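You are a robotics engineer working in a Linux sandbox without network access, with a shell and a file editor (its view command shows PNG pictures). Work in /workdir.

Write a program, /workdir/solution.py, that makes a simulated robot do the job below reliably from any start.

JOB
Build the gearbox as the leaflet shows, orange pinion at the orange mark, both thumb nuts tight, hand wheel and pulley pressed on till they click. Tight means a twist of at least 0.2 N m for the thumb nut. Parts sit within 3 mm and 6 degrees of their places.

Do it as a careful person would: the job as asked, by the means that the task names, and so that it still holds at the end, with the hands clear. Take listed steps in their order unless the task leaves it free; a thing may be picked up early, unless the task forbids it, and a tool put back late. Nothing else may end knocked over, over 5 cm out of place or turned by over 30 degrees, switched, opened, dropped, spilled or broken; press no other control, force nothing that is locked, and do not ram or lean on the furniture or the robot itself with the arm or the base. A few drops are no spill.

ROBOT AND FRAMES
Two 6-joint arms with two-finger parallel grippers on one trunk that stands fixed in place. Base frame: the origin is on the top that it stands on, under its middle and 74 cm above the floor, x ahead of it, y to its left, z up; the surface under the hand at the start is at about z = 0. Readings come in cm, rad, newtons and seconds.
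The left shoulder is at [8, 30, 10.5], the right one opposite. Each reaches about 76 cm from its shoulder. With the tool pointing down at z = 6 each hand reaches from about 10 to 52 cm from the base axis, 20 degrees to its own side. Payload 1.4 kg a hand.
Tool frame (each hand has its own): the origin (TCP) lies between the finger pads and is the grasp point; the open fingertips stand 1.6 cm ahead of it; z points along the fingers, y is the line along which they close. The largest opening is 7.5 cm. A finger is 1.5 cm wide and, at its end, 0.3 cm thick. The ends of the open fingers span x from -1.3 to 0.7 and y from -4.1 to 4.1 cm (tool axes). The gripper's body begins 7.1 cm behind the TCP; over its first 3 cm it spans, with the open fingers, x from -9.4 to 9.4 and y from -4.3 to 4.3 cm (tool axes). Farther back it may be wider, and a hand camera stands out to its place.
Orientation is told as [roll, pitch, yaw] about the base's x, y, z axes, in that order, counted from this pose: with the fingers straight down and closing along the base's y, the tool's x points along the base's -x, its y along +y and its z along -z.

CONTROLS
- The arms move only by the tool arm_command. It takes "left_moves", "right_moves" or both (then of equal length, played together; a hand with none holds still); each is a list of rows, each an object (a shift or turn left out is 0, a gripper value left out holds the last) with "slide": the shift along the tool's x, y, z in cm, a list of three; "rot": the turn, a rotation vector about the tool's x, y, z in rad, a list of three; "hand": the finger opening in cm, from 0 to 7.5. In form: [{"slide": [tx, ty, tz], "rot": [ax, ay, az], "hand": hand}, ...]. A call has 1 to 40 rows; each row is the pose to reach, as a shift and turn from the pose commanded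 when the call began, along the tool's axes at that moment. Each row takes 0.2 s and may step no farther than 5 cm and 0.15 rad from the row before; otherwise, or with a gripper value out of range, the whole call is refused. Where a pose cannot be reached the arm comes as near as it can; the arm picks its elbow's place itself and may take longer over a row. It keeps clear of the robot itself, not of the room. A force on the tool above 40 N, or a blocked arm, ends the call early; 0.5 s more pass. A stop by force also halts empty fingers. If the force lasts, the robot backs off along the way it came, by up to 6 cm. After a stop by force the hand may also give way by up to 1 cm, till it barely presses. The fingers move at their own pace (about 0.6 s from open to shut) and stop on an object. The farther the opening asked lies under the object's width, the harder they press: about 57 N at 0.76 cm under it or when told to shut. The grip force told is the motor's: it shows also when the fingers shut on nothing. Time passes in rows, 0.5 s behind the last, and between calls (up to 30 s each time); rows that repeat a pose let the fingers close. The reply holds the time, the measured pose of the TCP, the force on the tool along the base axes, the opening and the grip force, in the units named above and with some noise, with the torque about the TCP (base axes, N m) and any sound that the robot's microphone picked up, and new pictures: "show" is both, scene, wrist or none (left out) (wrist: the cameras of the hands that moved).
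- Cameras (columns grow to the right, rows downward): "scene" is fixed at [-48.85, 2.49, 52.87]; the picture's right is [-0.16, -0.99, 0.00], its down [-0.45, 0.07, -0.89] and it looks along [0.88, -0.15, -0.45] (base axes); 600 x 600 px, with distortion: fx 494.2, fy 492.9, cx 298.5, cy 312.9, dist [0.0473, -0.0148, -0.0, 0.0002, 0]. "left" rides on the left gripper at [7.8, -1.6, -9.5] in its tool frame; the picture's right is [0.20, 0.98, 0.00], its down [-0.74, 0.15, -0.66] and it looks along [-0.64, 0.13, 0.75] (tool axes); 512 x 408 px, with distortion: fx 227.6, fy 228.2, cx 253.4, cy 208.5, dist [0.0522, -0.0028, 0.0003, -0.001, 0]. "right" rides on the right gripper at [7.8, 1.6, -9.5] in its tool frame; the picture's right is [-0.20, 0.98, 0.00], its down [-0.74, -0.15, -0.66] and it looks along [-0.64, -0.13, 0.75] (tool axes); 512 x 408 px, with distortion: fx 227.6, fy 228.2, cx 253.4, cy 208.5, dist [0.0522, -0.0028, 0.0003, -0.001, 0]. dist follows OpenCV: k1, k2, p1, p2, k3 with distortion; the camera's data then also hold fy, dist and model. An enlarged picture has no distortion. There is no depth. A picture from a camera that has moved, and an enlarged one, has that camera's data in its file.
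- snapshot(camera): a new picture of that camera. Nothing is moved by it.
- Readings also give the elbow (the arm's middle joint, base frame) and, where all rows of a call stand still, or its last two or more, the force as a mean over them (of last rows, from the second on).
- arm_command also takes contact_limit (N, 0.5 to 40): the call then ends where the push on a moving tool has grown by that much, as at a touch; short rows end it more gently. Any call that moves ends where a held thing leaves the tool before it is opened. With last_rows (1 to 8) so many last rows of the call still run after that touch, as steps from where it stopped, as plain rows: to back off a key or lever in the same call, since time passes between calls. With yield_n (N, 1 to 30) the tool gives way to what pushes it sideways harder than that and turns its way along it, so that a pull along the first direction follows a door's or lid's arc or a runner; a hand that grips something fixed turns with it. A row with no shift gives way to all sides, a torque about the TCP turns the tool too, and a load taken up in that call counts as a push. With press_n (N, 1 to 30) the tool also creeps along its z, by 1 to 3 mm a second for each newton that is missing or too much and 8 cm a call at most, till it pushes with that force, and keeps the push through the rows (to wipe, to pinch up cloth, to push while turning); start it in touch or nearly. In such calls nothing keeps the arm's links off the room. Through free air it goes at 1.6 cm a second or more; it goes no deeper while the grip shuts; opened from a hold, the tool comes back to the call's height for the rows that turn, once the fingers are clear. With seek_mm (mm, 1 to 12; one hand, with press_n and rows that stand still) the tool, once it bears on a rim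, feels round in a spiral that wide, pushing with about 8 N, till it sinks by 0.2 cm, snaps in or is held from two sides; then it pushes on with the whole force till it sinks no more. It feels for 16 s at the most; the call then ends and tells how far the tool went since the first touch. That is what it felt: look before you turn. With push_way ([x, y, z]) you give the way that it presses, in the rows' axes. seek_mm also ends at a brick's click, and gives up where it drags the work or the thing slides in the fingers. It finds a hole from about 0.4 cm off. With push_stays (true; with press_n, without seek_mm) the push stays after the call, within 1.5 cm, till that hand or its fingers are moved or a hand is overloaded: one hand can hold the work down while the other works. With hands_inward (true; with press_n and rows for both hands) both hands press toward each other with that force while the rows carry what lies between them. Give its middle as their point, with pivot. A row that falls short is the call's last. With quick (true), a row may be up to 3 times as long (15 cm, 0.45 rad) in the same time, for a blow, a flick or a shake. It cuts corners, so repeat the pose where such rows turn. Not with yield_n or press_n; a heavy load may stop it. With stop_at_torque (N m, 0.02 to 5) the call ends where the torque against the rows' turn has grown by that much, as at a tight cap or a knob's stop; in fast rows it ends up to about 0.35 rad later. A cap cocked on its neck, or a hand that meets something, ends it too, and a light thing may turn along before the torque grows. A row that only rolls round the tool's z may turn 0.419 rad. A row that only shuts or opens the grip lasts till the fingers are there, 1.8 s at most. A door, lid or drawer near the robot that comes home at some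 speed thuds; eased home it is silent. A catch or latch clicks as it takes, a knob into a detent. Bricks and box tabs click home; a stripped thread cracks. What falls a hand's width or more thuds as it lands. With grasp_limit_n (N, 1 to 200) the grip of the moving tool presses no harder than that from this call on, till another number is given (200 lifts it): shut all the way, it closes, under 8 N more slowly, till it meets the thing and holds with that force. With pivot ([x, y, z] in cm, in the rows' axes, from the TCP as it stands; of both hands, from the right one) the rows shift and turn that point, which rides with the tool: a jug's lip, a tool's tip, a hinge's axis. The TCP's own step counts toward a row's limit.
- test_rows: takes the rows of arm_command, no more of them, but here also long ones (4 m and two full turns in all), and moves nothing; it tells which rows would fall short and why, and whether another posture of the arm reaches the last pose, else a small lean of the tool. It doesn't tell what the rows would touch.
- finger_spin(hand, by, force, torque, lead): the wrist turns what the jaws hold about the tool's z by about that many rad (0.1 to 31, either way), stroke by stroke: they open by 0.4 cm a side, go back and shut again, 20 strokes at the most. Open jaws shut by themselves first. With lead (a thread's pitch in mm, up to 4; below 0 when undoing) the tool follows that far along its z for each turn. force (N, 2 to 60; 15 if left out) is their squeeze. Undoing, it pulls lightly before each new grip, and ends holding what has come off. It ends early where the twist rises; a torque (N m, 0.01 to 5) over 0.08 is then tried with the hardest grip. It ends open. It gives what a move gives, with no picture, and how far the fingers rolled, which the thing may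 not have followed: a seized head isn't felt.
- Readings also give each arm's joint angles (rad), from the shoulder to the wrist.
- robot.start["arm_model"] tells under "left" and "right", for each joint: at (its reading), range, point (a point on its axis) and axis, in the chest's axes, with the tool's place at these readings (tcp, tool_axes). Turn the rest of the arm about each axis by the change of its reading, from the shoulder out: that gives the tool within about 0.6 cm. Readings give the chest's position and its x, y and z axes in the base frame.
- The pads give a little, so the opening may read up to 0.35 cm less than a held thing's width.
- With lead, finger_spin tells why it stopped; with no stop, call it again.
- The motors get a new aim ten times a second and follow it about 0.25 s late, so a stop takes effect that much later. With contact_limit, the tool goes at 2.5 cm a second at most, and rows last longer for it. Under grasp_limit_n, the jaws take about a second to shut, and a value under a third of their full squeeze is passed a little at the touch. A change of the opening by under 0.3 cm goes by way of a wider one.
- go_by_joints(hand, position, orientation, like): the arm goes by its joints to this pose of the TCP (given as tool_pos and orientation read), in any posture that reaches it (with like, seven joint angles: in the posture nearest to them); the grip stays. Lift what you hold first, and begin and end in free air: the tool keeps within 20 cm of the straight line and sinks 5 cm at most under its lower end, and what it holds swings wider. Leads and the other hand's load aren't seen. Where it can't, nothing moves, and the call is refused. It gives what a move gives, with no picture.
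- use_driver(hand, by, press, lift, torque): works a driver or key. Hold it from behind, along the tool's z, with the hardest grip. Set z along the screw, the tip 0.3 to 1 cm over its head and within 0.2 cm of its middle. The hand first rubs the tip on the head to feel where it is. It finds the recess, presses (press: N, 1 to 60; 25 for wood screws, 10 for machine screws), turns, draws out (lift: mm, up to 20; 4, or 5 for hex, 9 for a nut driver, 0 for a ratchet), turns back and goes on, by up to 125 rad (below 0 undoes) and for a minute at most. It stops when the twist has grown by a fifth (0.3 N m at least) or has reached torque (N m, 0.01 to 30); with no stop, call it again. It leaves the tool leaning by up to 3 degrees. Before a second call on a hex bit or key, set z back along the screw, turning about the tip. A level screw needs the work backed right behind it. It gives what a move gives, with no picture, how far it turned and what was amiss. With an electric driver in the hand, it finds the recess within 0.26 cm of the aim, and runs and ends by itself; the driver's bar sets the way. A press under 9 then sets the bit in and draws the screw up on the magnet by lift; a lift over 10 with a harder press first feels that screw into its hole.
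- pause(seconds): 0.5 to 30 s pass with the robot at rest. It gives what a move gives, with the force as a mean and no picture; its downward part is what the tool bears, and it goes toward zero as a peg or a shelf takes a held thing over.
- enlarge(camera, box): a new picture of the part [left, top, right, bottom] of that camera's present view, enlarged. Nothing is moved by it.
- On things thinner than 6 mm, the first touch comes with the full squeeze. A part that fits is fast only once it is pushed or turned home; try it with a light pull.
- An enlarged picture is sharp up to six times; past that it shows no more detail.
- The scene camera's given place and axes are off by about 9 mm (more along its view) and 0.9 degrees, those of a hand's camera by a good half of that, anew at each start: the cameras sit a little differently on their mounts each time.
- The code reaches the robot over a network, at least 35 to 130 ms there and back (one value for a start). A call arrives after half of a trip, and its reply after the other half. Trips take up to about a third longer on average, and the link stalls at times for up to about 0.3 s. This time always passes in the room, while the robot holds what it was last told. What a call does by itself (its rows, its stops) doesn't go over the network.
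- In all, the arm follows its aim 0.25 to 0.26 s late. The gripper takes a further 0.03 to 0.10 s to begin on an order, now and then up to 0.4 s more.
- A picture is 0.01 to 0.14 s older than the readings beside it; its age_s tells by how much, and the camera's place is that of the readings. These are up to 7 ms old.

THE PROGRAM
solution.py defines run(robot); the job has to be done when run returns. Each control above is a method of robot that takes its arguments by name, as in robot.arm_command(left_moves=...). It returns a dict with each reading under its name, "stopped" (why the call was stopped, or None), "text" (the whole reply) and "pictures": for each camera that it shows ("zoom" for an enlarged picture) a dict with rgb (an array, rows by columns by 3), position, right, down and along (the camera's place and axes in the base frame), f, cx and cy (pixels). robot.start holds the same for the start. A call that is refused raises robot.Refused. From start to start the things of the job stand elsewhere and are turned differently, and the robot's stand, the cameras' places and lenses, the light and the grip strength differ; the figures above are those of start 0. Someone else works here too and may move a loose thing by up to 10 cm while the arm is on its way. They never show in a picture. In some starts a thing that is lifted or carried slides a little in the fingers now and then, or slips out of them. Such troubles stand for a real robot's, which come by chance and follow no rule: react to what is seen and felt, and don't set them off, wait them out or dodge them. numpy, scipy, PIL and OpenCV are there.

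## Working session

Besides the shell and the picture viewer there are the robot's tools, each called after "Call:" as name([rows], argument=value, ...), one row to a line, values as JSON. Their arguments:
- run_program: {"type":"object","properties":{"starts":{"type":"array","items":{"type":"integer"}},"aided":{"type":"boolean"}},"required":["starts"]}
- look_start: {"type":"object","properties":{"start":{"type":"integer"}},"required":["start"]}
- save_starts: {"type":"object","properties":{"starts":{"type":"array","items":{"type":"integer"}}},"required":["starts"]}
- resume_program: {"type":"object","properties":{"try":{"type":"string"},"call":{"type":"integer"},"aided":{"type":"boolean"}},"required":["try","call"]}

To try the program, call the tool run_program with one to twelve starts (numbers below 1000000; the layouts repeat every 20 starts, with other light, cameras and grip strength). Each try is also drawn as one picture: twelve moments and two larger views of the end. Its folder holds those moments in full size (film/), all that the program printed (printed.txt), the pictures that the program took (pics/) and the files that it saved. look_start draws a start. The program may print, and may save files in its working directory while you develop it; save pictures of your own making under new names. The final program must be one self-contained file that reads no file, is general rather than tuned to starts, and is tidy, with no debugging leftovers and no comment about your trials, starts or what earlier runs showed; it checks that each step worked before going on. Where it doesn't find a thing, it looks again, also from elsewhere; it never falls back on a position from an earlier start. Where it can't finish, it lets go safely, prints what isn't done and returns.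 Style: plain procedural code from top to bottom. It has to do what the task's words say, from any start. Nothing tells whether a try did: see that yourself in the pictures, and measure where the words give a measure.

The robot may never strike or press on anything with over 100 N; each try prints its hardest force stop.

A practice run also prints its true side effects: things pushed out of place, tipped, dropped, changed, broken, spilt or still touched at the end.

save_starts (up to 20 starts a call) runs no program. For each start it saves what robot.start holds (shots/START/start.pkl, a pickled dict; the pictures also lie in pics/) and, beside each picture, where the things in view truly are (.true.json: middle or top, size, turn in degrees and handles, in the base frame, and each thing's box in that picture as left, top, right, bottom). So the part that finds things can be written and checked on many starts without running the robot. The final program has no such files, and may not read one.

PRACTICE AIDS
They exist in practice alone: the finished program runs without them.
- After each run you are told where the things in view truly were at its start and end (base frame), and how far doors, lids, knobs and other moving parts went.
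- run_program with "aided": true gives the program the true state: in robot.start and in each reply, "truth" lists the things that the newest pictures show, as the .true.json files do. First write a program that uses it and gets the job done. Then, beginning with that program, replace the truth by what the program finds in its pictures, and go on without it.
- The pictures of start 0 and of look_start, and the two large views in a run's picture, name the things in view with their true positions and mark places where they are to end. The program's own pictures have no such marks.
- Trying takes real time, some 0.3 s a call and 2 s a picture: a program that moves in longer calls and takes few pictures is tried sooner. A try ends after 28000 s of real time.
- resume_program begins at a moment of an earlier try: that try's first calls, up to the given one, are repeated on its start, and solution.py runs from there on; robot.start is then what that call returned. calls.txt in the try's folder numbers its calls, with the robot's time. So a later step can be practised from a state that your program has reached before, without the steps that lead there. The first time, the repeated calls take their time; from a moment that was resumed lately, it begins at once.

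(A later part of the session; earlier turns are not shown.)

```bash
cd /workdir; cat src/60_calibration.py src/65_finding.py
```

```text
# ---------------------------------------------------------------------------------- calibration

def learn_table_colour(arm, views):
    pixels = np.vstack([view.rgb[:170:4, ::4].reshape(-1, 3) for view in views]).astype(float) + 8
    ratios = np.log(pixels[:, [0, 2]] / pixels[:, [1]])
    middle = np.log((TABLE_RGB[[0, 2]] + 8) / (TABLE_RGB[1] + 8))
    for width in (0.2, 0.1, 0.05):
        near = (np.abs(ratios - middle) < width).all(1) & (pixels[:, 1] > 40)
        middle = np.median(ratios[near], 0) if near.any() else middle
    if near.any():
        arm.table = np.median(pixels[near, 1]) * np.exp([middle[0], 0, middle[1]]) - 8


def sighting(view, result, turn_noise, shift_noise):
    """A fitted pose as the camera sees it, weighted by how sure it is."""
    spread = np.linalg.inv(result.information + 1e-3 * np.eye(6)) + np.diag(np.repeat([turn_noise, shift_noise], 3) ** 2)
    return SimpleNamespace(q=view.q, way=view.way, seen=inverse(view.camera) @ result.pose,
                           weight=np.linalg.inv(np.linalg.cholesky(spread)))


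def find_fingers(arm, views):
    """Finds the open fingers, which stay put in the pictures while the background changes."""
    steady = SimpleNamespace(**vars(views[0]))
    place_view(steady).rgb = np.median([view.rgb for view in views], axis=0)
    starts = [shifted(steady.tool, steady.camera[:3, 2] * depth) for depth in np.arange(-2.4, 2.5, 0.8)]
    results = [fit(steady, OPEN_FINGERS, steady.tool, (0.012, 0.012, 0.012, 1, 1, 1), 1.5, start=T) for T in starts]
    best = max(results, key=lambda result: result.found)
    if best.found > 0.4:
        arm.fingers = sighting(steady, best, 0.4 * DEG, 0.02)
        arm.errors[18:24] = to_twist(inverse(arm.fingers.seen @ arm.mount))


def blobs(mask, least=6):
    """The middle, the area and the box of each patch in a mask, and the patches' labels."""
    count, labels, stats, middles = cv2.connectedComponentsWithStats(mask.astype(np.uint8))
    return [(label, middles[label], stats[label]) for label in range(1, count) if stats[label, cv2.CC_STAT_AREA] >= least], labels


def share_of(view, colour, points):
    pixels = project(view, points)
    pixels = pixels[in_picture(view, pixels)]
    return float(sample(likeness(view, colour), pixels).mean()) if len(pixels) else 0.0


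def ring(half_x, half_y, z, count=40):
    turns = np.arange(count) * 2 * np.pi / count
    ways = np.c_[np.cos(turns), np.sin(turns)]
    return np.c_[ways / np.abs(ways).max(1, keepdims=True) * (half_x, half_y), np.full(count, z)]


def find_empty_base(view):
    """The fit of the bare base in a picture: four brass bushings in a row beside the orange mark."""
    patches, _ = blobs(cv2.morphologyEx(np.uint8(likeness(view, "brass") > 0.3), cv2.MORPH_CLOSE, np.ones((3, 3))))
    spots, eye, best = [on_level(view, middle, 1.7) for _, middle, _ in patches], view.camera[:3, 3], None
    for first in spots:
        for last in spots:
            span = length(last - first) / (AXLE_X[3] - AXLE_X[0])
            thirds = [first + (last - first) * k / 3 for k in (1, 2)]
            if not 0.7 < span < 1.4 or any(min(length(spot - third) for spot in spots) > 0.7 for third in thirds):
                continue
            middle = eye + ((first + last) / 2 - eye) / span
            guess = upright(*(middle - (0, 0, 1.7)), np.arctan2(*(last - first)[1::-1]))
            if share_of(view, "orange", carry(guess, ring(1.2, 0.4, PLATE_TOP) + (-6.6, -2.9, 0))) < 0.15:
                continue
            if share_of(view, "table", carry(guess, ring(15, 6.5, 0))) < 0.3:
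                continue
            result = None
            for _ in range(2):
                result = fit(view, BASE.shape, guess, (0.08, 0.08, 0.05, 1, 1, 1), 0.4, start=result and result.pose)
            if result.found > 0.55 and (best is None or result.found > best.found):
                best = result
    return best


def calibration_misfit(values):
    base, rows = upright(values[0], values[1], 0, values[2]), []
    for arm, errors in zip(world.arms, values[3:].reshape(2, -1)):
        arm.errors, arm.stand = errors, arm.nominal @ from_twist(errors[24:])
        mount = camera_in_tool(arm)
        rows.append((errors - USUAL_ERRORS) / ERROR_SIZES)
        rows.append((tool_at(arm, arm.home, 0) - forward(arm.nominal, arm.home))[:3, 3] / 0.5)
        if arm.fingers:
            rows.append(arm.fingers.weight @ to_twist(inverse(mount @ arm.fingers.seen)))
        for view in arm.sightings:
            miss = view.weight @ to_twist(inverse(tool_at(arm, view.q, view.way) @ mount @ view.seen) @ base)
            rows.append(miss * (1 + miss @ miss / 25) ** -0.25)
    return np.concatenate(rows)


def calibrate():
    """Fits the arms' errors and the base's place to all views of the base and the finger tips."""
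    values = np.r_[world.base.pose[:2, 3], heading(world.base.pose), np.concatenate([arm.errors for arm in world.arms])]
    values = least_squares(calibration_misfit, values, method="lm", max_nfev=400, xtol=1e-5, ftol=1e-4).x
    calibration_misfit(values)
    world.base.pose = upright(values[0], values[1], 0, values[2])


def shows_base(arm, joints):
    """Whether the base's bushings and mark would be in plain view in this posture."""
    tool = forward(arm.stand, joints)
    view = SimpleNamespace(camera=tool @ camera_in_tool(arm), f=arm.lens[0], centre=arm.lens[1])
    pixels = project(view, carry(world.base.pose, [(-9, -3.5, 1.2), (-9, 2, 1.2), (8, -2, 1.2), (8, 2, 1.2), (0, 0, 1.2)]))
    hidden = any((hit_depths(view, pixels, shape, T, 0.2) < np.inf).any() for shape, T in hand_shapes(tool, WIDEST))
    return not hidden and np.all((pixels > 20) & (pixels < PICTURE_SIZE - 20))


def base_postures(arm, count=8):
    """Postures with the base in view, as unlike as can be, in an order that makes short ways."""
    middle = carry(world.base.pose, (0, 0, PLATE_TOP))
    choices = [joints for joints in viewpoints(arm, middle, (20, 25, 31), rolls=(0, -14, 14)) if shows_base(arm, joints)]
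    if not choices:
        return []
    spread = np.array(choices) * (3, 1.5, 1.5, 1.5, 2, 0.8)
    chosen = [int(np.linalg.norm(spread - np.median(spread, 0), axis=1).argmin())]
    while len(chosen) < min(count, len(choices)):
        chosen.append(int(np.linalg.norm(spread[:, None] - spread[chosen], axis=2).min(1).argmax()))
    postures = [arm.q]
    while chosen:
        nearest = min(chosen, key=lambda index: np.abs(choices[index] - postures[-1]).max())
        chosen.remove(nearest)
        postures.append(choices[nearest])
    return postures[1:]


def calibrate_by(views):
    """Calibrates the arms by pictures of the open fingers and the bare base. Tells whether they show the base."""
    seen = []
    for arm in world.arms:
        own = [view for view in views if view.arm is arm]
        learn_table_colour(arm, own)
        find_fingers(arm, own)
        arm.sightings = []
        for view in own:
            result = find_empty_base(place_view(view))
            view.layers = {}
            if result:
                arm.sightings.append(sighting(view, result, 0.08 * DEG, 0.025))
                seen.append(result)
    if seen:
        world.base.pose, world.base.state = max(seen, key=lambda result: result.found * result.points).pose, "fixed"
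        calibrate()
    for arm in world.arms:  #D
        dlog("calibrated", arm.side, bool(arm.fingers), np.array([length(v.weight @ to_twist(inverse(tool_at(arm, v.q, v.way) @ camera_in_tool(arm) @ v.seen) @ world.base.pose)) for v in arm.sightings]).round().astype(int), arm.errors[:6] / DEG, arm.errors[27:], world.base.pose[:2, 3])  #D
    return bool(seen)


# -------------------------------------------------------------------------------------- finding
# Long things are looked for in maps of the table drawn from all pictures, round parts in each
# picture by their colour and outline.

CELL = 0.5
GROUND = np.float32(np.stack(np.meshgrid(np.arange(-30, 95, CELL), np.arange(-85, 85, CELL), 0, indexing="ij"), -1)[:, :, 0])
LEVELS = {"table": 0, "white": 0, "plate": PLATE_TOP, "orange": PLATE_TOP, "grey": 2.0, "teal": 2.1}
ROUND_PARTS = (SPACER, SLEEVE, PINION, DOUBLE_GEAR, OUTPUT_GEAR, NUT, WHEEL, PULLEY)


def silhouette(view, shapes):
    mask = np.zeros(view.rgb.shape[:2], np.uint8)
    for shape, T in shapes:
        for part in shape.pieces:
            corners = np.clip(project(view, carry(T, part.corners)), -2000, 2000)
            cv2.fillConvexPoly(mask, cv2.convexHull(np.int32(corners * 8)), 1, shift=3)
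    return mask


def unhidden(view):
    """The pixels that the robot itself leaves free."""
    if "unhidden" not in view.layers:
        robot = silhouette(view, hand_shapes(view.tool, view.gap))
        robot[np.maximum.accumulate(silhouette(view, [(PALM, view.tool)]), 0) > 0] = 1
        robot = cv2.dilate(robot, np.ones((3, 3)), iterations=int(view.f / 50))
        for *middle, radius in np.vstack([view.other, [(0, 0, z, 3.5) for z in range(3, 60, 3)]]):
            depth = carry(inverse(view.camera), middle)[2]
            if depth > 8:
                cv2.circle(robot, np.int32(project(view, middle)), int(view.f * radius / depth), 1, -1)
        view.layers["unhidden"] = np.float32(1 - robot)
    return view.layers["unhidden"]


def patch_map(view, colour):
    """The pixels that are of a colour rather than of the table's."""
    if ("patch", colour) not in view.layers:
        alike = likeness(view, "pale" if colour == "white" else colour)
        mask = np.uint8(alike > np.maximum(0.35, likeness(view, "table")))
        view.layers["patch", colour] = cv2.morphologyEx(mask, cv2.MORPH_CLOSE, np.ones((3, 3))) * unhidden(view)
    return view.layers["patch", colour]


def match_part(view, kind, T):
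    """How well a part at a pose explains the patch of its colour in a picture, from 0 to 1."""
    pixels = project(view, carry(T, kind.hull))
    rim = int(np.ceil(0.7 * view.f / length(T[:3, 3] - view.camera[:3, 3]))) + 1
    if in_picture(view, pixels, 0).mean() < 0.8:
        return 0.0
    low, high = np.maximum(np.int32(pixels.min(0)) - 2 * rim, 0), np.int32(pixels.max(0)) + 2 * rim
    window = np.s_[low[1]:high[1], low[0]:high[0]]
    inside, free = silhouette(view, [(kind.shape, T)])[window], unhidden(view)[window] > 0
    edge, around = (cv2.dilate(inside, np.ones((3, 3)), iterations=steps) for steps in (1, rim + 1))
    alike, around = patch_map(view, kind.colour)[window], (around > edge) & free
    if (inside * free).sum() <= 0.6 * inside.sum() or not around.any():
        return 0.0
    filled = (alike * inside).sum() / ((inside * free).sum() + alike[around].sum())
    return filled * min(1.0, 0.3 + likeness(view, "table")[window][around].mean())


def spot_parts(view, kind):
    """The score and the place of each patch in a picture that may be a standing part of a kind."""
    found = []
    for _, middle, stats in blobs(patch_map(view, kind.colour), 12)[0]:
        T = pose(on_level(view, middle, 0.3 * kind.height) * (1, 1, 0))
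        distance = length(T[:3, 3] - view.camera[:3, 3])
        expected = cv2.contourArea(cv2.convexHull(np.float32(project(view, carry(T, kind.hull)))))
        if distance > 85 or not 0.3 < stats[cv2.CC_STAT_AREA] / (expected + 1) < 2.2:
            continue
        rows, columns = np.nonzero(silhouette(view, [(kind.shape, T)]))
        if len(rows):
            T = shifted(T, np.subtract(*on_level(view, [middle, (columns.mean(), rows.mean())], 0.3 * kind.height)))
            found.append(SimpleNamespace(score=match_part(view, kind, T), place=T[:3, 3], distance=distance, kind=kind))
    return [spot for spot in found if spot.score > 0.3]


def scan(views, kinds=()):
    """Maps of how much the table's cells look like each colour at its level, and the spotted parts."""
    sums, weights = ({colour: np.zeros(GROUND.shape[:2], np.float32) for colour in LEVELS} for _ in range(2))
    spots = []
    for view in views:
        place_view(view)
        for colour, z in LEVELS.items():
            local = cv2.transform(GROUND, (inverse(view.camera) @ pose((0, 0, z)))[:3])
            pixels = np.float32(view.f * local[..., :2] / np.maximum(local[..., 2:], 0.5) + view.centre)
            weight = cv2.remap(unhidden(view), pixels, None, cv2.INTER_NEAREST) * 1e3 / np.einsum("ijk,ijk->ij", local, local)
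            sums[colour] += weight * cv2.remap(likeness(view, colour), pixels, None, cv2.INTER_LINEAR)
            weights[colour] += weight
        spots += [spot for kind in kinds for spot in spot_parts(view, kind)]
        view.layers = {}
    return {colour: sums[colour] / (weights[colour] + 0.1) for colour in LEVELS}, spots


def best_boxes(boxes, period, count=1):
    """The scores and poses at which boxes (map, weight, x, y, half length, half width) gather the most."""
    size, middle, found = 400, np.array(GROUND.shape[1::-1]) / 2, []
    for yaw in np.arange(0, period, 2.5 * DEG):
        turn, total = rot((0, 0, -yaw))[:2, :2], 0
        for image, weight, x, y, half_x, half_y in boxes:
            warp = np.c_[turn, middle + turn @ (np.array([y, x]) / CELL - size / 2)]
            turned_map = cv2.warpAffine(image, warp, (size, size), flags=cv2.WARP_INVERSE_MAP | cv2.INTER_LINEAR)
            total = total + weight * cv2.blur(turned_map, (int(half_y / CELL) * 2 + 1, int(half_x / CELL) * 2 + 1))
        for _ in range(count):
            _, score, _, spot = cv2.minMaxLoc(total)
            cv2.circle(total, spot, int(30 / CELL), -9, -1)
            y, x = (middle + turn @ (np.array(spot) - size / 2)) * CELL + GROUND[0, 0, 1::-1]
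            found.append((score, upright(x, y, 0, yaw)))
    chosen = []
    for score, T in sorted(found, key=lambda entry: -entry[0]):
        if all(length((T - other)[:2, 3]) > 30 for _, other in chosen):
            chosen.append((score, T))
    return chosen[:count]


def outside(columns, margin):
    """The table's cells that are clear of these columns."""
    cells = np.c_[GROUND.reshape(-1, 3), np.zeros(GROUND.size // 3)]
    return np.all([column_gaps(cells, column[None] + (0, 0, 0, 0, 0, 99, 0))[:, 0] > margin for column in columns], 0).reshape(GROUND.shape[:2])


def note_boards(maps):
    """Notes the leaflets, which lean back from a straight foot on the table, and the wall behind them."""
    table = maps["table"]
    paper = (maps["white"] - table) * outside(all_columns(), 1.0)
    found = best_boxes([(paper, 0.7, 0, 2.5, 20.5, 2), (paper, 0.6, 0, 8, 20.5, 3.5), (table, 1.5, 0, -1.5, 21, 1),
                        (table, 0.6, 23, 2, 1.5, 2), (table, 0.6, -23, 2, 1.5, 2)], 2 * np.pi, 3)
    dlog("leaflets", [(round(s, 2), T[:2, 3], round(heading(T) / DEG)) for s, T in found])  #D
    first = found[0][1]
    in_line = [T for _, T in found if abs(carry(inverse(first), T[:3, 3])[1]) < 7 and abs(wrap(heading(T) - heading(first))) < 0.2]
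    world.boards = [SimpleNamespace(pose=T, half=21.5, lean=25 * DEG, height=27.0) for T in in_line]
    world.boards.append(SimpleNamespace(pose=first @ pose((0, 18, 0)), half=200.0, lean=0.0, height=200.0))


def things_of(kind, state):
    return [thing for thing in world.things if thing.kind is kind and thing.state == state]


def move_with(holder, T):
    """Notes a new pose of the base or the rack, and so of the parts that it holds."""
    change = T @ inverse(holder.pose)
    for thing in world.things:
        if thing is holder or thing.holder is holder:
            thing.pose = change @ thing.pose


def level(T, z=0.0):
    return upright(T[0, 3], T[1, 3], z, heading(T))


def note_rack(maps):
    grey = (maps["grey"] - 0.15 * maps["white"]) * outside(all_columns(), 0.5)
    nearness = np.float32(np.clip(1.5 - np.linalg.norm(GROUND - world.base.pose[:3, 3], axis=2) / 60, 0, 1))
    found = best_boxes([(grey, 1.6, 0, 0, 7, 1.5), (grey, -0.6, 0, 0, 9, 3.5), (maps["table"], 0.5, 0, 0, 11, 5.5),
                        (nearness, 0.4, 0, 0, 1, 1)], np.pi, 2)
    dlog("rack", [(round(s, 2), T[:2, 3], round(heading(T) / DEG)) for s, T in found])  #D
    score, T = found[0]
    if score > 1.4:
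        move_with(world.rack, T @ upright(0, 0, 0, np.pi * (abs(wrap(heading(T) - heading(world.rack.pose))) > np.pi / 2)))
        for thing in world.things:
            if thing is world.rack or thing.holder is world.rack:
                thing.state = "fixed" if thing is world.rack else "loose"


def note_cover(maps):
    (score, T), = best_boxes([(maps["teal"], 2, 0, 0, 11.5, 2.5), (maps["teal"], -1, 0, 0, 13.5, 4.5)], np.pi)
    dlog("cover %.2f" % score, T[:2, 3], heading(T) / DEG)  #D
    if score > 0.55:
        if world.rest.state == "lost":
            world.rest.pose, world.rest.state = T, "fixed"
        on_rest = length((T - world.rest.pose)[:2, 3]) < 3
        world.cover.pose, world.cover.state = shifted(T, (0, 0, REST.height * on_rest)), "loose"


def note_base(maps, view):
    """Finds the base anew, with what is built on it."""
    boxes = [(maps["plate"] - maps["table"], 1, 0, 0, 12, 3.5), (maps["table"], 1, 0, 0, 14.5, 6.5), (maps["orange"], 0.3, -6.6, -2.9, 1.5, 0.5)]
    (_, T), = best_boxes(boxes, 2 * np.pi)
    results = []
    for guess in (T, T @ upright(0, 0, 0, np.pi)):
        change = guess @ inverse(world.base.pose)
        others = [(thing.kind.shape, change @ thing.pose) for thing in world.things if thing.holder is world.base]
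        results.append(fit(view, BASE.shape, guess, (0.005, 0.005, 0.05, 1, 1, 0.1), 1.5, others))
    best = max(results, key=lambda result: result.found)
    dlog("base anew", [(round(r.found, 2), r.pose[:2, 3], round(heading(r.pose) / DEG)) for r in results])  #D
    if best.found > 0.45:
        move_with(world.base, level(best.pose))
        world.base.state = "fixed"


def mistakes_at(kind, place):
    """How often a part of a kind was looked for closely at a place and was not there."""
    return sum(other is kind and length(where - place) < 1.5 for other, where in world.mistakes)


def note_round_parts(spots):
    """Shares the places at which parts were spotted among the lost parts, for the best scores."""
    columns, groups = all_columns(), []
    for spot in sorted(spots, key=lambda spot: spot.distance / spot.score ** 2):
        ball = np.r_[spot.place, 0][None]
        if column_gaps(ball, columns).min() < 0.3 or board_gap(ball) < 0.5 or mistakes_at(spot.kind, spot.place) > 2:
            continue
        near = [group for group in groups if group[0].kind.colour == spot.kind.colour
                and length(group[0].place - spot.place) < 0.5 + spot.kind.radius * 0.7 + 0.01 * spot.distance]
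        if near:
            near[0].append(spot)
        else:
            groups.append([spot])
    wanted = [thing for kind in ROUND_PARTS for thing in things_of(kind, "lost")]
    alike = [[[spot for spot in group if spot.kind is thing.kind] for group in groups] for thing in wanted]
    scores = np.array([[sum(spot.score - 0.1 * mistakes_at(spot.kind, spot.place) for spot in own[:4]) / (len(own[:4]) + 0.25)
                        for own in row] for row in alike])
    for row, column in zip(*linear_sum_assignment(-scores.reshape(len(wanted), len(groups)))):
        dlog("  ", wanted[row].kind.name, "%.2f" % scores[row, column], [spot.place[:2] for spot in alike[row][column][:1]], len(alike[row][column]))  #D
        if scores[row, column] > 0.52:
            wanted[row].pose, wanted[row].state = pose(alike[row][column][0].place), "loose"
```

```bash
cd /workdir; cat src/68_survey.py src/70_handling.py
```

```text
# ------------------------------------------------------------------------------- looking about

def views_from(arm, postures):
    """Wide pictures from those of the postures that the arm can get to."""
    views = []
    for joints in postures:
        try:
            if room_at(arm, joints, hand_balls(arm, WIDEST), all_columns())[0] > 0.8:
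                travel(arm, joints, None if arm.held else WIDEST)
                views.append(look(arm))
                keep(views[-1], "wide")  #D
        except Trouble as trouble:
            dlog("  no view:", trouble)  #D
            if arm.held and not holding(arm):
                raise trouble
    return views


def sweep(arm, elbow, first, last):
    """Pictures with the arm drawn in, from one bearing to another, counted outward in degrees."""
    outward = np.sign(STANDS[arm.side][1])
    bearings = np.linspace(first, last, int(np.ceil(abs(last - first) / 34)) + 1)
    return views_from(arm, [tucked(arm, outward * bearing * DEG, elbow) for bearing in bearings])


def home_bearing(arm):
    return np.sign(STANDS[arm.side][1]) * arm.home[0] / DEG


def views_round(point, count):
    """Wide pictures of a place from unlike postures, by the nearer arm that can see it."""
    for arm in sorted(world.arms, key=lambda arm: abs(length(point - arm.stand[:3, 3]) - 32)):
        choices = list(viewpoints(arm, point, (26, 32), yaws=(0, -35, 35), lowest=10))
        if choices:
            farthest = max(choices, key=lambda joints: length(joints - choices[0]))
            views = views_from(arm, [choices[0], farthest][:count])
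            if views:
                return views
    return []


def note_things(views):
    """Notes those of the lost things that the pictures show."""
    maps, spots = scan(views, [kind for kind in ROUND_PARTS if things_of(kind, "lost")])
    if world.base.state == "lost" and views:
        note_base(maps, min(views, key=lambda view: length((view.camera - world.base.pose)[:3, 3])))
    if world.cover.state == "lost":
        note_cover(maps)
    if world.rack.state == "lost":
        note_rack(maps)
    note_round_parts(spots)
    return maps


def search(things):
    """Looks for lost things where they were last, then all over the table, till one of them is found."""
    places = [thing.pose[:3, 3] * (1, 1, 0) for thing in things if thing.seen]
    places += [None] + [np.array([x, y, 0.0]) for y in (0, 28, -28, 55, -55) for x in (22, 46)]
    for place in places:
        if place is None:
            views = [view for arm in world.arms for elbow, first, last in ((2, -65, 55), (24, 55, -95))
                     for view in sweep(arm, elbow, first, last)]
        else:
            views = views_round(place, 2)
        note_things(views)
        if any(thing.state != "lost" for thing in things):
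            return
    raise GiveUp("the " + things[0].kind.name + " is nowhere to be seen")


def survey():
    """Finds the leaflets, the base and the parts, and calibrates the arms."""
    views = []
    for arm in world.arms:
        travel(arm, tucked(arm, arm.home[0], 0), WIDEST)
    for arm in world.arms:
        own = sweep(arm, 0, home_bearing(arm), -65)
        learn_table_colour(arm, own)
        views += own
    note_boards(scan(views)[0])
    for arm in world.arms:
        views += sweep(arm, 25, -95, home_bearing(arm))
    if not calibrate_by(views):
        for arm in world.arms:
            views += sweep(arm, 25, home_bearing(arm) + 25, 60) + sweep(arm, 10, 60, -80)
        if not calibrate_by(views):
            raise GiveUp("the base is nowhere to be seen")
    note_boards(scan(views)[0])
    for arm in world.arms:
        views += views_from(arm, base_postures(arm))
    calibrate_by(views)
    world.maps = note_things(views)
    note_boards(world.maps)
    for thing in world.things:
        thing.seen = thing.state != "lost"


# ------------------------------------------------------------------------------ choosing a grip
# A grip is the pose of the thing in the tool frame. A station is a pose at which a thing is to be
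# held, with how far the hand must be able to rise from there and how wide its fingers will open.

def grip_of(kind, lean, roll=0.0):
    turn = tool_turn(0, lean, roll)
    height = kind.low + 0.48 * np.cos(lean) + 0.62 * abs(np.sin(lean))
    return inverse(pose((0, 0, height) - turn[:, 2], turn))


def opening(kind, spare=1.4):
    return min(WIDEST, kind.width + spare)


def station(kind, T, rise=None):
    """A station on the table, or with a rise given, on the base."""
    clear = 2.2 if kind in (AXLE, COVER) else min(2.5, kind.height - kind.low + 0.8)
    return SimpleNamespace(pose=T, rise=rise or clear, gap=opening(kind, 0.7 if rise else 1.4), weight=1 if rise else 0.5)


def reach_cost(arm, T):
    """How awkward a tool pose is for the arm, or None if it is out of reach."""
    joints = joints_for(arm, T, 0.025)
    if joints is None:
        return None
    q = joints - arm.errors[:6]
    spare = np.minimum(q - JOINT_LOW, JOINT_HIGH - q)
    failures = sum(other is arm and length((T - tool)[:2, 3]) < 3 and length(T[:3, :3] - tool[:3, :3]) < 0.5
                   for other, tool in world.failures)
    return 0.2 * q[5] ** 2 + 0.6 * q[4] ** 2 + 5 * max(0, 0.35 - spare[2]) + 8 * np.maximum(0, 0.1 - spare).sum() + 2 * failures


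def best_posture(arm, thing, grip, stop):
    """The cost and the tool pose of the best way to hold a thing at a station."""
    kind, choices = thing.kind, []
    for spin in (0, np.pi) if kind is COVER else np.arange(36) * 10 * DEG:
        tool = stop.pose @ upright(0, 0, 0, spin) @ inverse(grip)
        costs = [reach_cost(arm, shifted(tool, (0, 0, z))) for z in (stop.rise, 0)]
        if None not in costs:
            choices.append((max(costs), tool))
    hand, columns, best = hand_balls(arm, stop.gap, False), all_columns([thing]), (np.inf, None)
    point = carry(stop.pose, (0, 0, kind.low / 2 + 0.3))
    aside = columns[np.linalg.norm(columns[:, :2] - point[:2], axis=1) > 0.5]
    for cost, tool in sorted(choices, key=lambda choice: choice[0]):
        if cost > best[0]:
            break
        room = min(room_at(arm, joints_for(arm, shifted(tool, (0, 0, z))), hand, columns)[0] for z in (0, 1.5, stop.rise))
        body = moved_balls(tool, hand[hand[:, 3] > 0])
        sight = np.c_[point + np.outer(np.linspace(0.15, 0.9, 12), carry(tool, arm.mount[:3, 3]) - point), np.full(12, 0.4)]
        cost += 2.5 * max(0, 0.9 - room) + 0.3 * (column_gaps(sight, aside).min(1) < 0).sum()
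        if room > 0.12 and (body[:, 2] - body[:, 3]).min() > 0.6 and cost < best[0]:
            best = (cost, tool)
    return best


def best_grip(arm, thing, stations, limit=np.inf):
    """The cheapest grip by which an arm can hold a thing at all of the stations, if under the limit."""
    kind, best = thing.kind, SimpleNamespace(cost=limit, tool=None)
    rolls = (0, 6, -6, 12, -12) if kind is COVER else (0,)
    tilts = [(lean, roll) for lean in (0, 6, -6, 12, -12, 18, -18, 24, 30, 36, 42) for roll in rolls]
    for lean, roll in sorted(tilts, key=lambda tilt: np.hypot(tilt[0], 2 * tilt[1])):
        grip, cost, tools = grip_of(kind, lean * DEG, roll * DEG), (lean / 20) ** 2 + (roll / 10) ** 2, []
        for stop in stations:
            if cost < best.cost:
                more, tool = best_posture(arm, thing, grip, stop)
                cost, tools = cost + stop.weight * more, tools + [tool]
        if cost < best.cost:
            best = SimpleNamespace(cost=cost, arm=arm, thing=thing, grip=grip, tool=tools[0])
    return best


def resting_places(thing, arms):
    """Stations at which a thing can be set down, those first that suit the arms best."""
    kind = thing.kind
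    if kind is COVER:
        return [station(kind, shifted(world.rest.pose, (0, 0, REST.height)))]
    if kind is AXLE:
        holes = [world.rack.pose @ pose((x, 0, 0.4)) for x in RACK_X]
        return [station(kind, T) for T in holes if all(length((T - other.pose)[:2, 3]) > 1 for other in things_of(AXLE, "loose"))]
    reach = int((kind.radius + 2.5) / CELL) * 2 + 1
    bare = cv2.erode(cv2.blur(world.maps["table"], (3, 3)), np.ones((reach, reach))) > 0.55
    cells = GROUND[::6, ::6][bare[::6, ::6]]
    balls = np.c_[cells, np.zeros(len(cells))]
    room = column_gaps(balls, all_columns([thing]) + (0, 0, 0, 0, 0, 99, 0)).min(1) - kind.radius
    costs = sum((np.linalg.norm(cells - arm.stand[:3, 3], axis=1) - 30) ** 2 for arm in arms) / 40 + 1.5 * np.maximum(0, 7 - room)
    order = [index for index in np.argsort(costs)[:60] if room[index] > 3 and board_gap(balls[index:index + 1]) > kind.radius + 6]
    return [station(kind, pose(cells[index])) for index in order[:12:2]]


# ------------------------------------------------------------------------------------ measuring

def occluders(skip, near, change=np.eye(4)):
    """The shapes and poses of the things near a place, which may hide others in a picture."""
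    return [(thing.kind.shape, change @ thing.pose) for thing in standing_things(skip)
            if length(thing.pose[:2, 3] - near[:2]) < 7 + thing.kind.radius]


def fit_part(view, kind, guess, slack, search, others):
    """Fits a part, trying the turns of its teeth."""
    toothy = kind.period > 0 and kind is not COVER
    slack = np.r_[slack[:2], kind.period / 3 if toothy else slack[2] if kind is COVER else 1e-3, slack[3:]]
    starts = [guess @ upright(0, 0, 0, share * kind.period) for share in ((0, -1 / 3, 1 / 3) if toothy else (0,))]
    return max((fit(view, kind.shape, start, slack, search, others) for start in starts), key=lambda result: result.found)


def measure_rack(view, search):
    """Notes the pose of the rack with the axles in it. Tells whether it is there."""
    axles = [inverse(world.rack.pose) @ thing.pose for thing in world.things if thing.holder is world.rack]
    pieces = [piece(carry(T, part.corners), part.colour, part.column) for T in axles for part in AXLE.shape.pieces]
    shape = make_shape(RACK.shape.pieces + pieces, 0.3)
    others = occluders([thing for thing in world.things if thing.kind in (RACK, AXLE)], world.rack.pose[:3, 3])
    result = fit(view, shape, world.rack.pose, (0.004, 0.004, 0.05, 1, 1, 0.1), search, others)
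    dlog("  rack found %.2f/%d" % (result.found, result.points), "moved mm", (result.pose - world.rack.pose)[:3, 3] * 10)  #D
    if result.found > 0.25:
        move_with(world.rack, result.pose)
    return result.found > 0.25


def measure_standing(arm, thing, margin, search):
    """Looks closely at a loose thing and notes its pose. Raises Trouble if it is not there."""
    kind, racked = thing.kind, thing.holder is world.rack
    view = look(arm, carry(thing.pose, kind.hull), margin + 2.5 * racked)
    keep(view, "stand " + kind.name, guess=thing.pose, kind=kind.name, things=[(t.kind.name, t.pose) for t in standing_things()])  #D
    if racked and not measure_rack(view, search * 1.6):
        for other in world.things:
            if other is world.rack or other.holder is world.rack:
                other.state = "lost"
        raise Trouble("the rack is not where it was")
    slack, search = ((0.012, 0.012, 0, 0.12, 0.12, 0.03), 0.25) if racked else ((0.004, 0.004, 0.05, 1, 1, 0.12), search)
    result = fit_part(view, kind, thing.pose, slack, search, occluders([thing], thing.pose[:3, 3]))
    match = match_part(view, kind, result.pose) if kind in ROUND_PARTS else 1.0
    dlog("  stand", kind.name, "found %.2f/%d match %.2f" % (result.found, result.points, match), "moved mm", (result.pose - thing.pose)[:3, 3] * 10, "z %.2f" % result.pose[2, 3])  #D
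    if result.found > 0.25 and match > 0.35:
        thing.pose = result.pose
    elif not racked:
        thing.state = "lost"
        world.mistakes.append((kind, thing.pose[:3, 3]))
        raise Trouble("the " + kind.name + " is not where it was")


def measure_held(arm, view):
    """Notes how the held thing sits in the fingers, and looks farther if it has slid."""
    kind, guess = arm.held.kind, view.tool @ arm.grip
    result = fit_part(view, kind, guess, (0.012, 0.02, 0.01, 0.2, 0.15, 0.08), 0.3, [])
    wide = fit_part(view, kind, guess, (0.02, 0.12, 0.02, 0.6, 0.2, 0.4), 0.9, [])
    dlog("  held", kind.name, "found %.2f/%d wide %.2f" % (result.found, result.points, wide.found), "moved mm", (result.pose - guess)[:3, 3] * 10, "tilt", result.pose[:2, 2] / DEG, "wide", (wide.pose - guess)[:3, 3] * 10, wide.pose[:2, 2] / DEG)  #D
    result = wide if wide.found > result.found + 0.15 else result
    if result.found > 0.25:
        arm.grip = inverse(view.tool) @ result.pose


# ----------------------------------------------------------------------------- picking, putting

def holding(arm):
    return abs(arm.gap - arm.held.kind.width + 0.1) < 0.4


def foot_now(arm):
    return tool_now(arm) @ arm.grip


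def over(arm, T, height, like=None):
    """The tool pose that holds the held thing at a height over T, turned as it is now or in a like pose."""
    spin = wrap(heading((tool_now(arm) if like is None else like) @ arm.grip) - heading(T))
    spin = round(spin / np.pi) * np.pi if arm.held.kind is COVER else spin
    return T @ upright(0, 0, height, spin) @ inverse(arm.grip)


def lift(arm, height):
    """Draws the hand straight up as far as the arm allows, and leaning from there on."""
    here = tool_now(arm)
    steps = np.linspace(0, height, int(height / 0.8) + 2)[1:]
    path = [joints_for(arm, shifted(here, (0, 0, z)), -0.02) for z in steps]
    path = [raised(arm, here, here[2, 3] + z) if joints is None else joints for joints, z in zip(path, steps)]
    corners = [true_joints(arm)] + [joints for joints in path if joints is not None]
    unstopped(follow(arm, [row for a, b in zip(corners, corners[1:]) for row in np.linspace(a, b, 2 + int(length(b - a) / 0.08))[1:]] or corners))


def shut_on(arm, thing):
    """Shuts the fingers on a thing between them."""
    grip, period = inverse(tool_now(arm)) @ thing.pose, thing.kind.period
    askew = np.arctan2(grip[1, 0], grip[1, 1])
    grip = grip @ upright(0, 0, 0, -(round(askew / period) * period if period else askew))
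    set_fingers(arm, 0)
    grip[1, 3] = grip[1, 3] if thing.holder is world.base else -grip[1, 2] * (thing.kind.low + 0.5)
    arm.held, arm.grip, thing.state = thing, grip, "held"
    dlog("  shut: gap %.2f" % arm.gap, "grip N", world.last[arm.side + "_grasp_force"])  #D
    if not holding(arm):
        raise Trouble("the fingers missed the " + thing.kind.name)


def reach_for(plan, measure):
    """Brings the open fingers down round a thing, measuring it from afar and from close by."""
    arm, thing, kind = plan.arm, plan.thing, plan.thing.kind
    offset, first_heading = (plan.tool - thing.pose)[:3, 3], heading(thing.pose)

    def grip_pose(height):
        turn = rot((0, 0, wrap(heading(thing.pose) - first_heading) * (kind is COVER)))
        return pose(thing.pose[:3, 3] + turn @ offset + (0, 0, height), turn @ plan.tool[:3, :3])

    world.attempted = (arm, plan.tool)
    top = STUD_TOP if thing.holder is world.base else thing.pose[2, 3] + kind.height
    above = top + 1.5 - thing.pose[2, 3] - kind.low
    travel(arm, raised(arm, plan.tool, plan.tool[2, 3] + above), opening(kind, 0.9 if thing.holder is world.base else 1.4))
    measure(arm, thing, 2.0, 1.2)
    travel(arm, raised(arm, grip_pose(0), grip_pose(above)[2, 3]))
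    slide_to(arm, grip_pose(0.7), 0.8)
    measure(arm, thing, 0.8, 0.4)
    settle(arm, grip_pose(0.5))
    slide_to(arm, grip_pose(0), 0.25)
    dlog("  at grip, off mm", (tool_now(arm) - grip_pose(0))[:3, 3] * 10, "F", world.last[arm.side + "_wrist_force"])  #D


def pick(plan):
    arm, thing = plan.arm, plan.thing
    dlog("pick", thing.kind.name, arm.side, "cost %.1f lean %.0f" % (plan.cost, np.arccos(-plan.grip[2, 2]) / DEG), thing.pose[:3, 3])  #D
    reach_for(plan, measure_standing)
    thing.holder = None
    shut_on(arm, thing)
    slide_to(arm, shifted(tool_now(arm), (0, 0, station(thing.kind, thing.pose).rise)), 0.6)
    if not holding(arm):
        raise Trouble("the " + thing.kind.name + " slipped out")


def let_go(arm, holder, rise):
    """Opens the fingers and draws them up clear of the thing."""
    thing = arm.held
    thing.pose, thing.state, thing.holder = foot_now(arm), "built" if holder is world.base else "loose", holder
    arm.aim, arm.way, arm.held = arm.q + BAND_MIDDLE, np.zeros(6), None
    set_fingers(arm, opening(thing.kind, 0.8))
    lift(arm, rise)


def put_down(arm, stops):
    """Sets the held thing down at the first of the stations that the arm can serve."""
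    thing, kind = arm.held, arm.held.kind
    choices = [(*best_posture(arm, thing, arm.grip, stop), stop) for stop in stops]
    cost, tool, stop = min(choices, key=lambda choice: choice[0] + stops.index(choice[2]), default=(np.inf, None, None))
    if tool is None:
        raise Trouble("there is no place to put the " + kind.name)
    dlog("put down", kind.name, stop.pose[:3, 3], "cost %.1f" % cost)  #D
    world.attempted = (arm, tool)
    travel(arm, raised(arm, tool, tool[2, 3] + stop.rise + 1))
    view = look(arm, carry(stop.pose, kind.hull * (1, 1, 2)), 3.5)
    measure_held(arm, view)
    if kind is AXLE:
        before = world.rack.pose
        measure_rack(view, 0.6)
        stop.pose = world.rack.pose @ inverse(before) @ stop.pose
    elif kind is not COVER and share_of(view, "table", carry(stop.pose, np.vstack([ring(r, r, 0) for r in (kind.radius, kind.radius + 1)]))) < 0.3:
        raise Trouble("the place for the " + kind.name + " is not free")
    slide_to(arm, over(arm, stop.pose, 1.9 if kind is AXLE else 0.6, tool), 0.8)
    settle(arm, over(arm, stop.pose, 1.9 if kind is AXLE else 0.6))
    slide_to(arm, over(arm, stop.pose, -0.3), 0.15, touching=True)
    dlog("  down mm", (foot_now(arm) - stop.pose)[:3, 3] * 10, "F", world.last[arm.side + "_wrist_force"])  #D
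    if (foot_now(arm) - stop.pose)[2, 3] > 0.6:
        raise Trouble("the " + kind.name + " does not go down")
    let_go(arm, world.rack if kind is AXLE else None, kind.height - kind.low + 1)
    thing.pose = stop.pose if kind is AXLE else level(thing.pose, stop.pose[2, 3])
```

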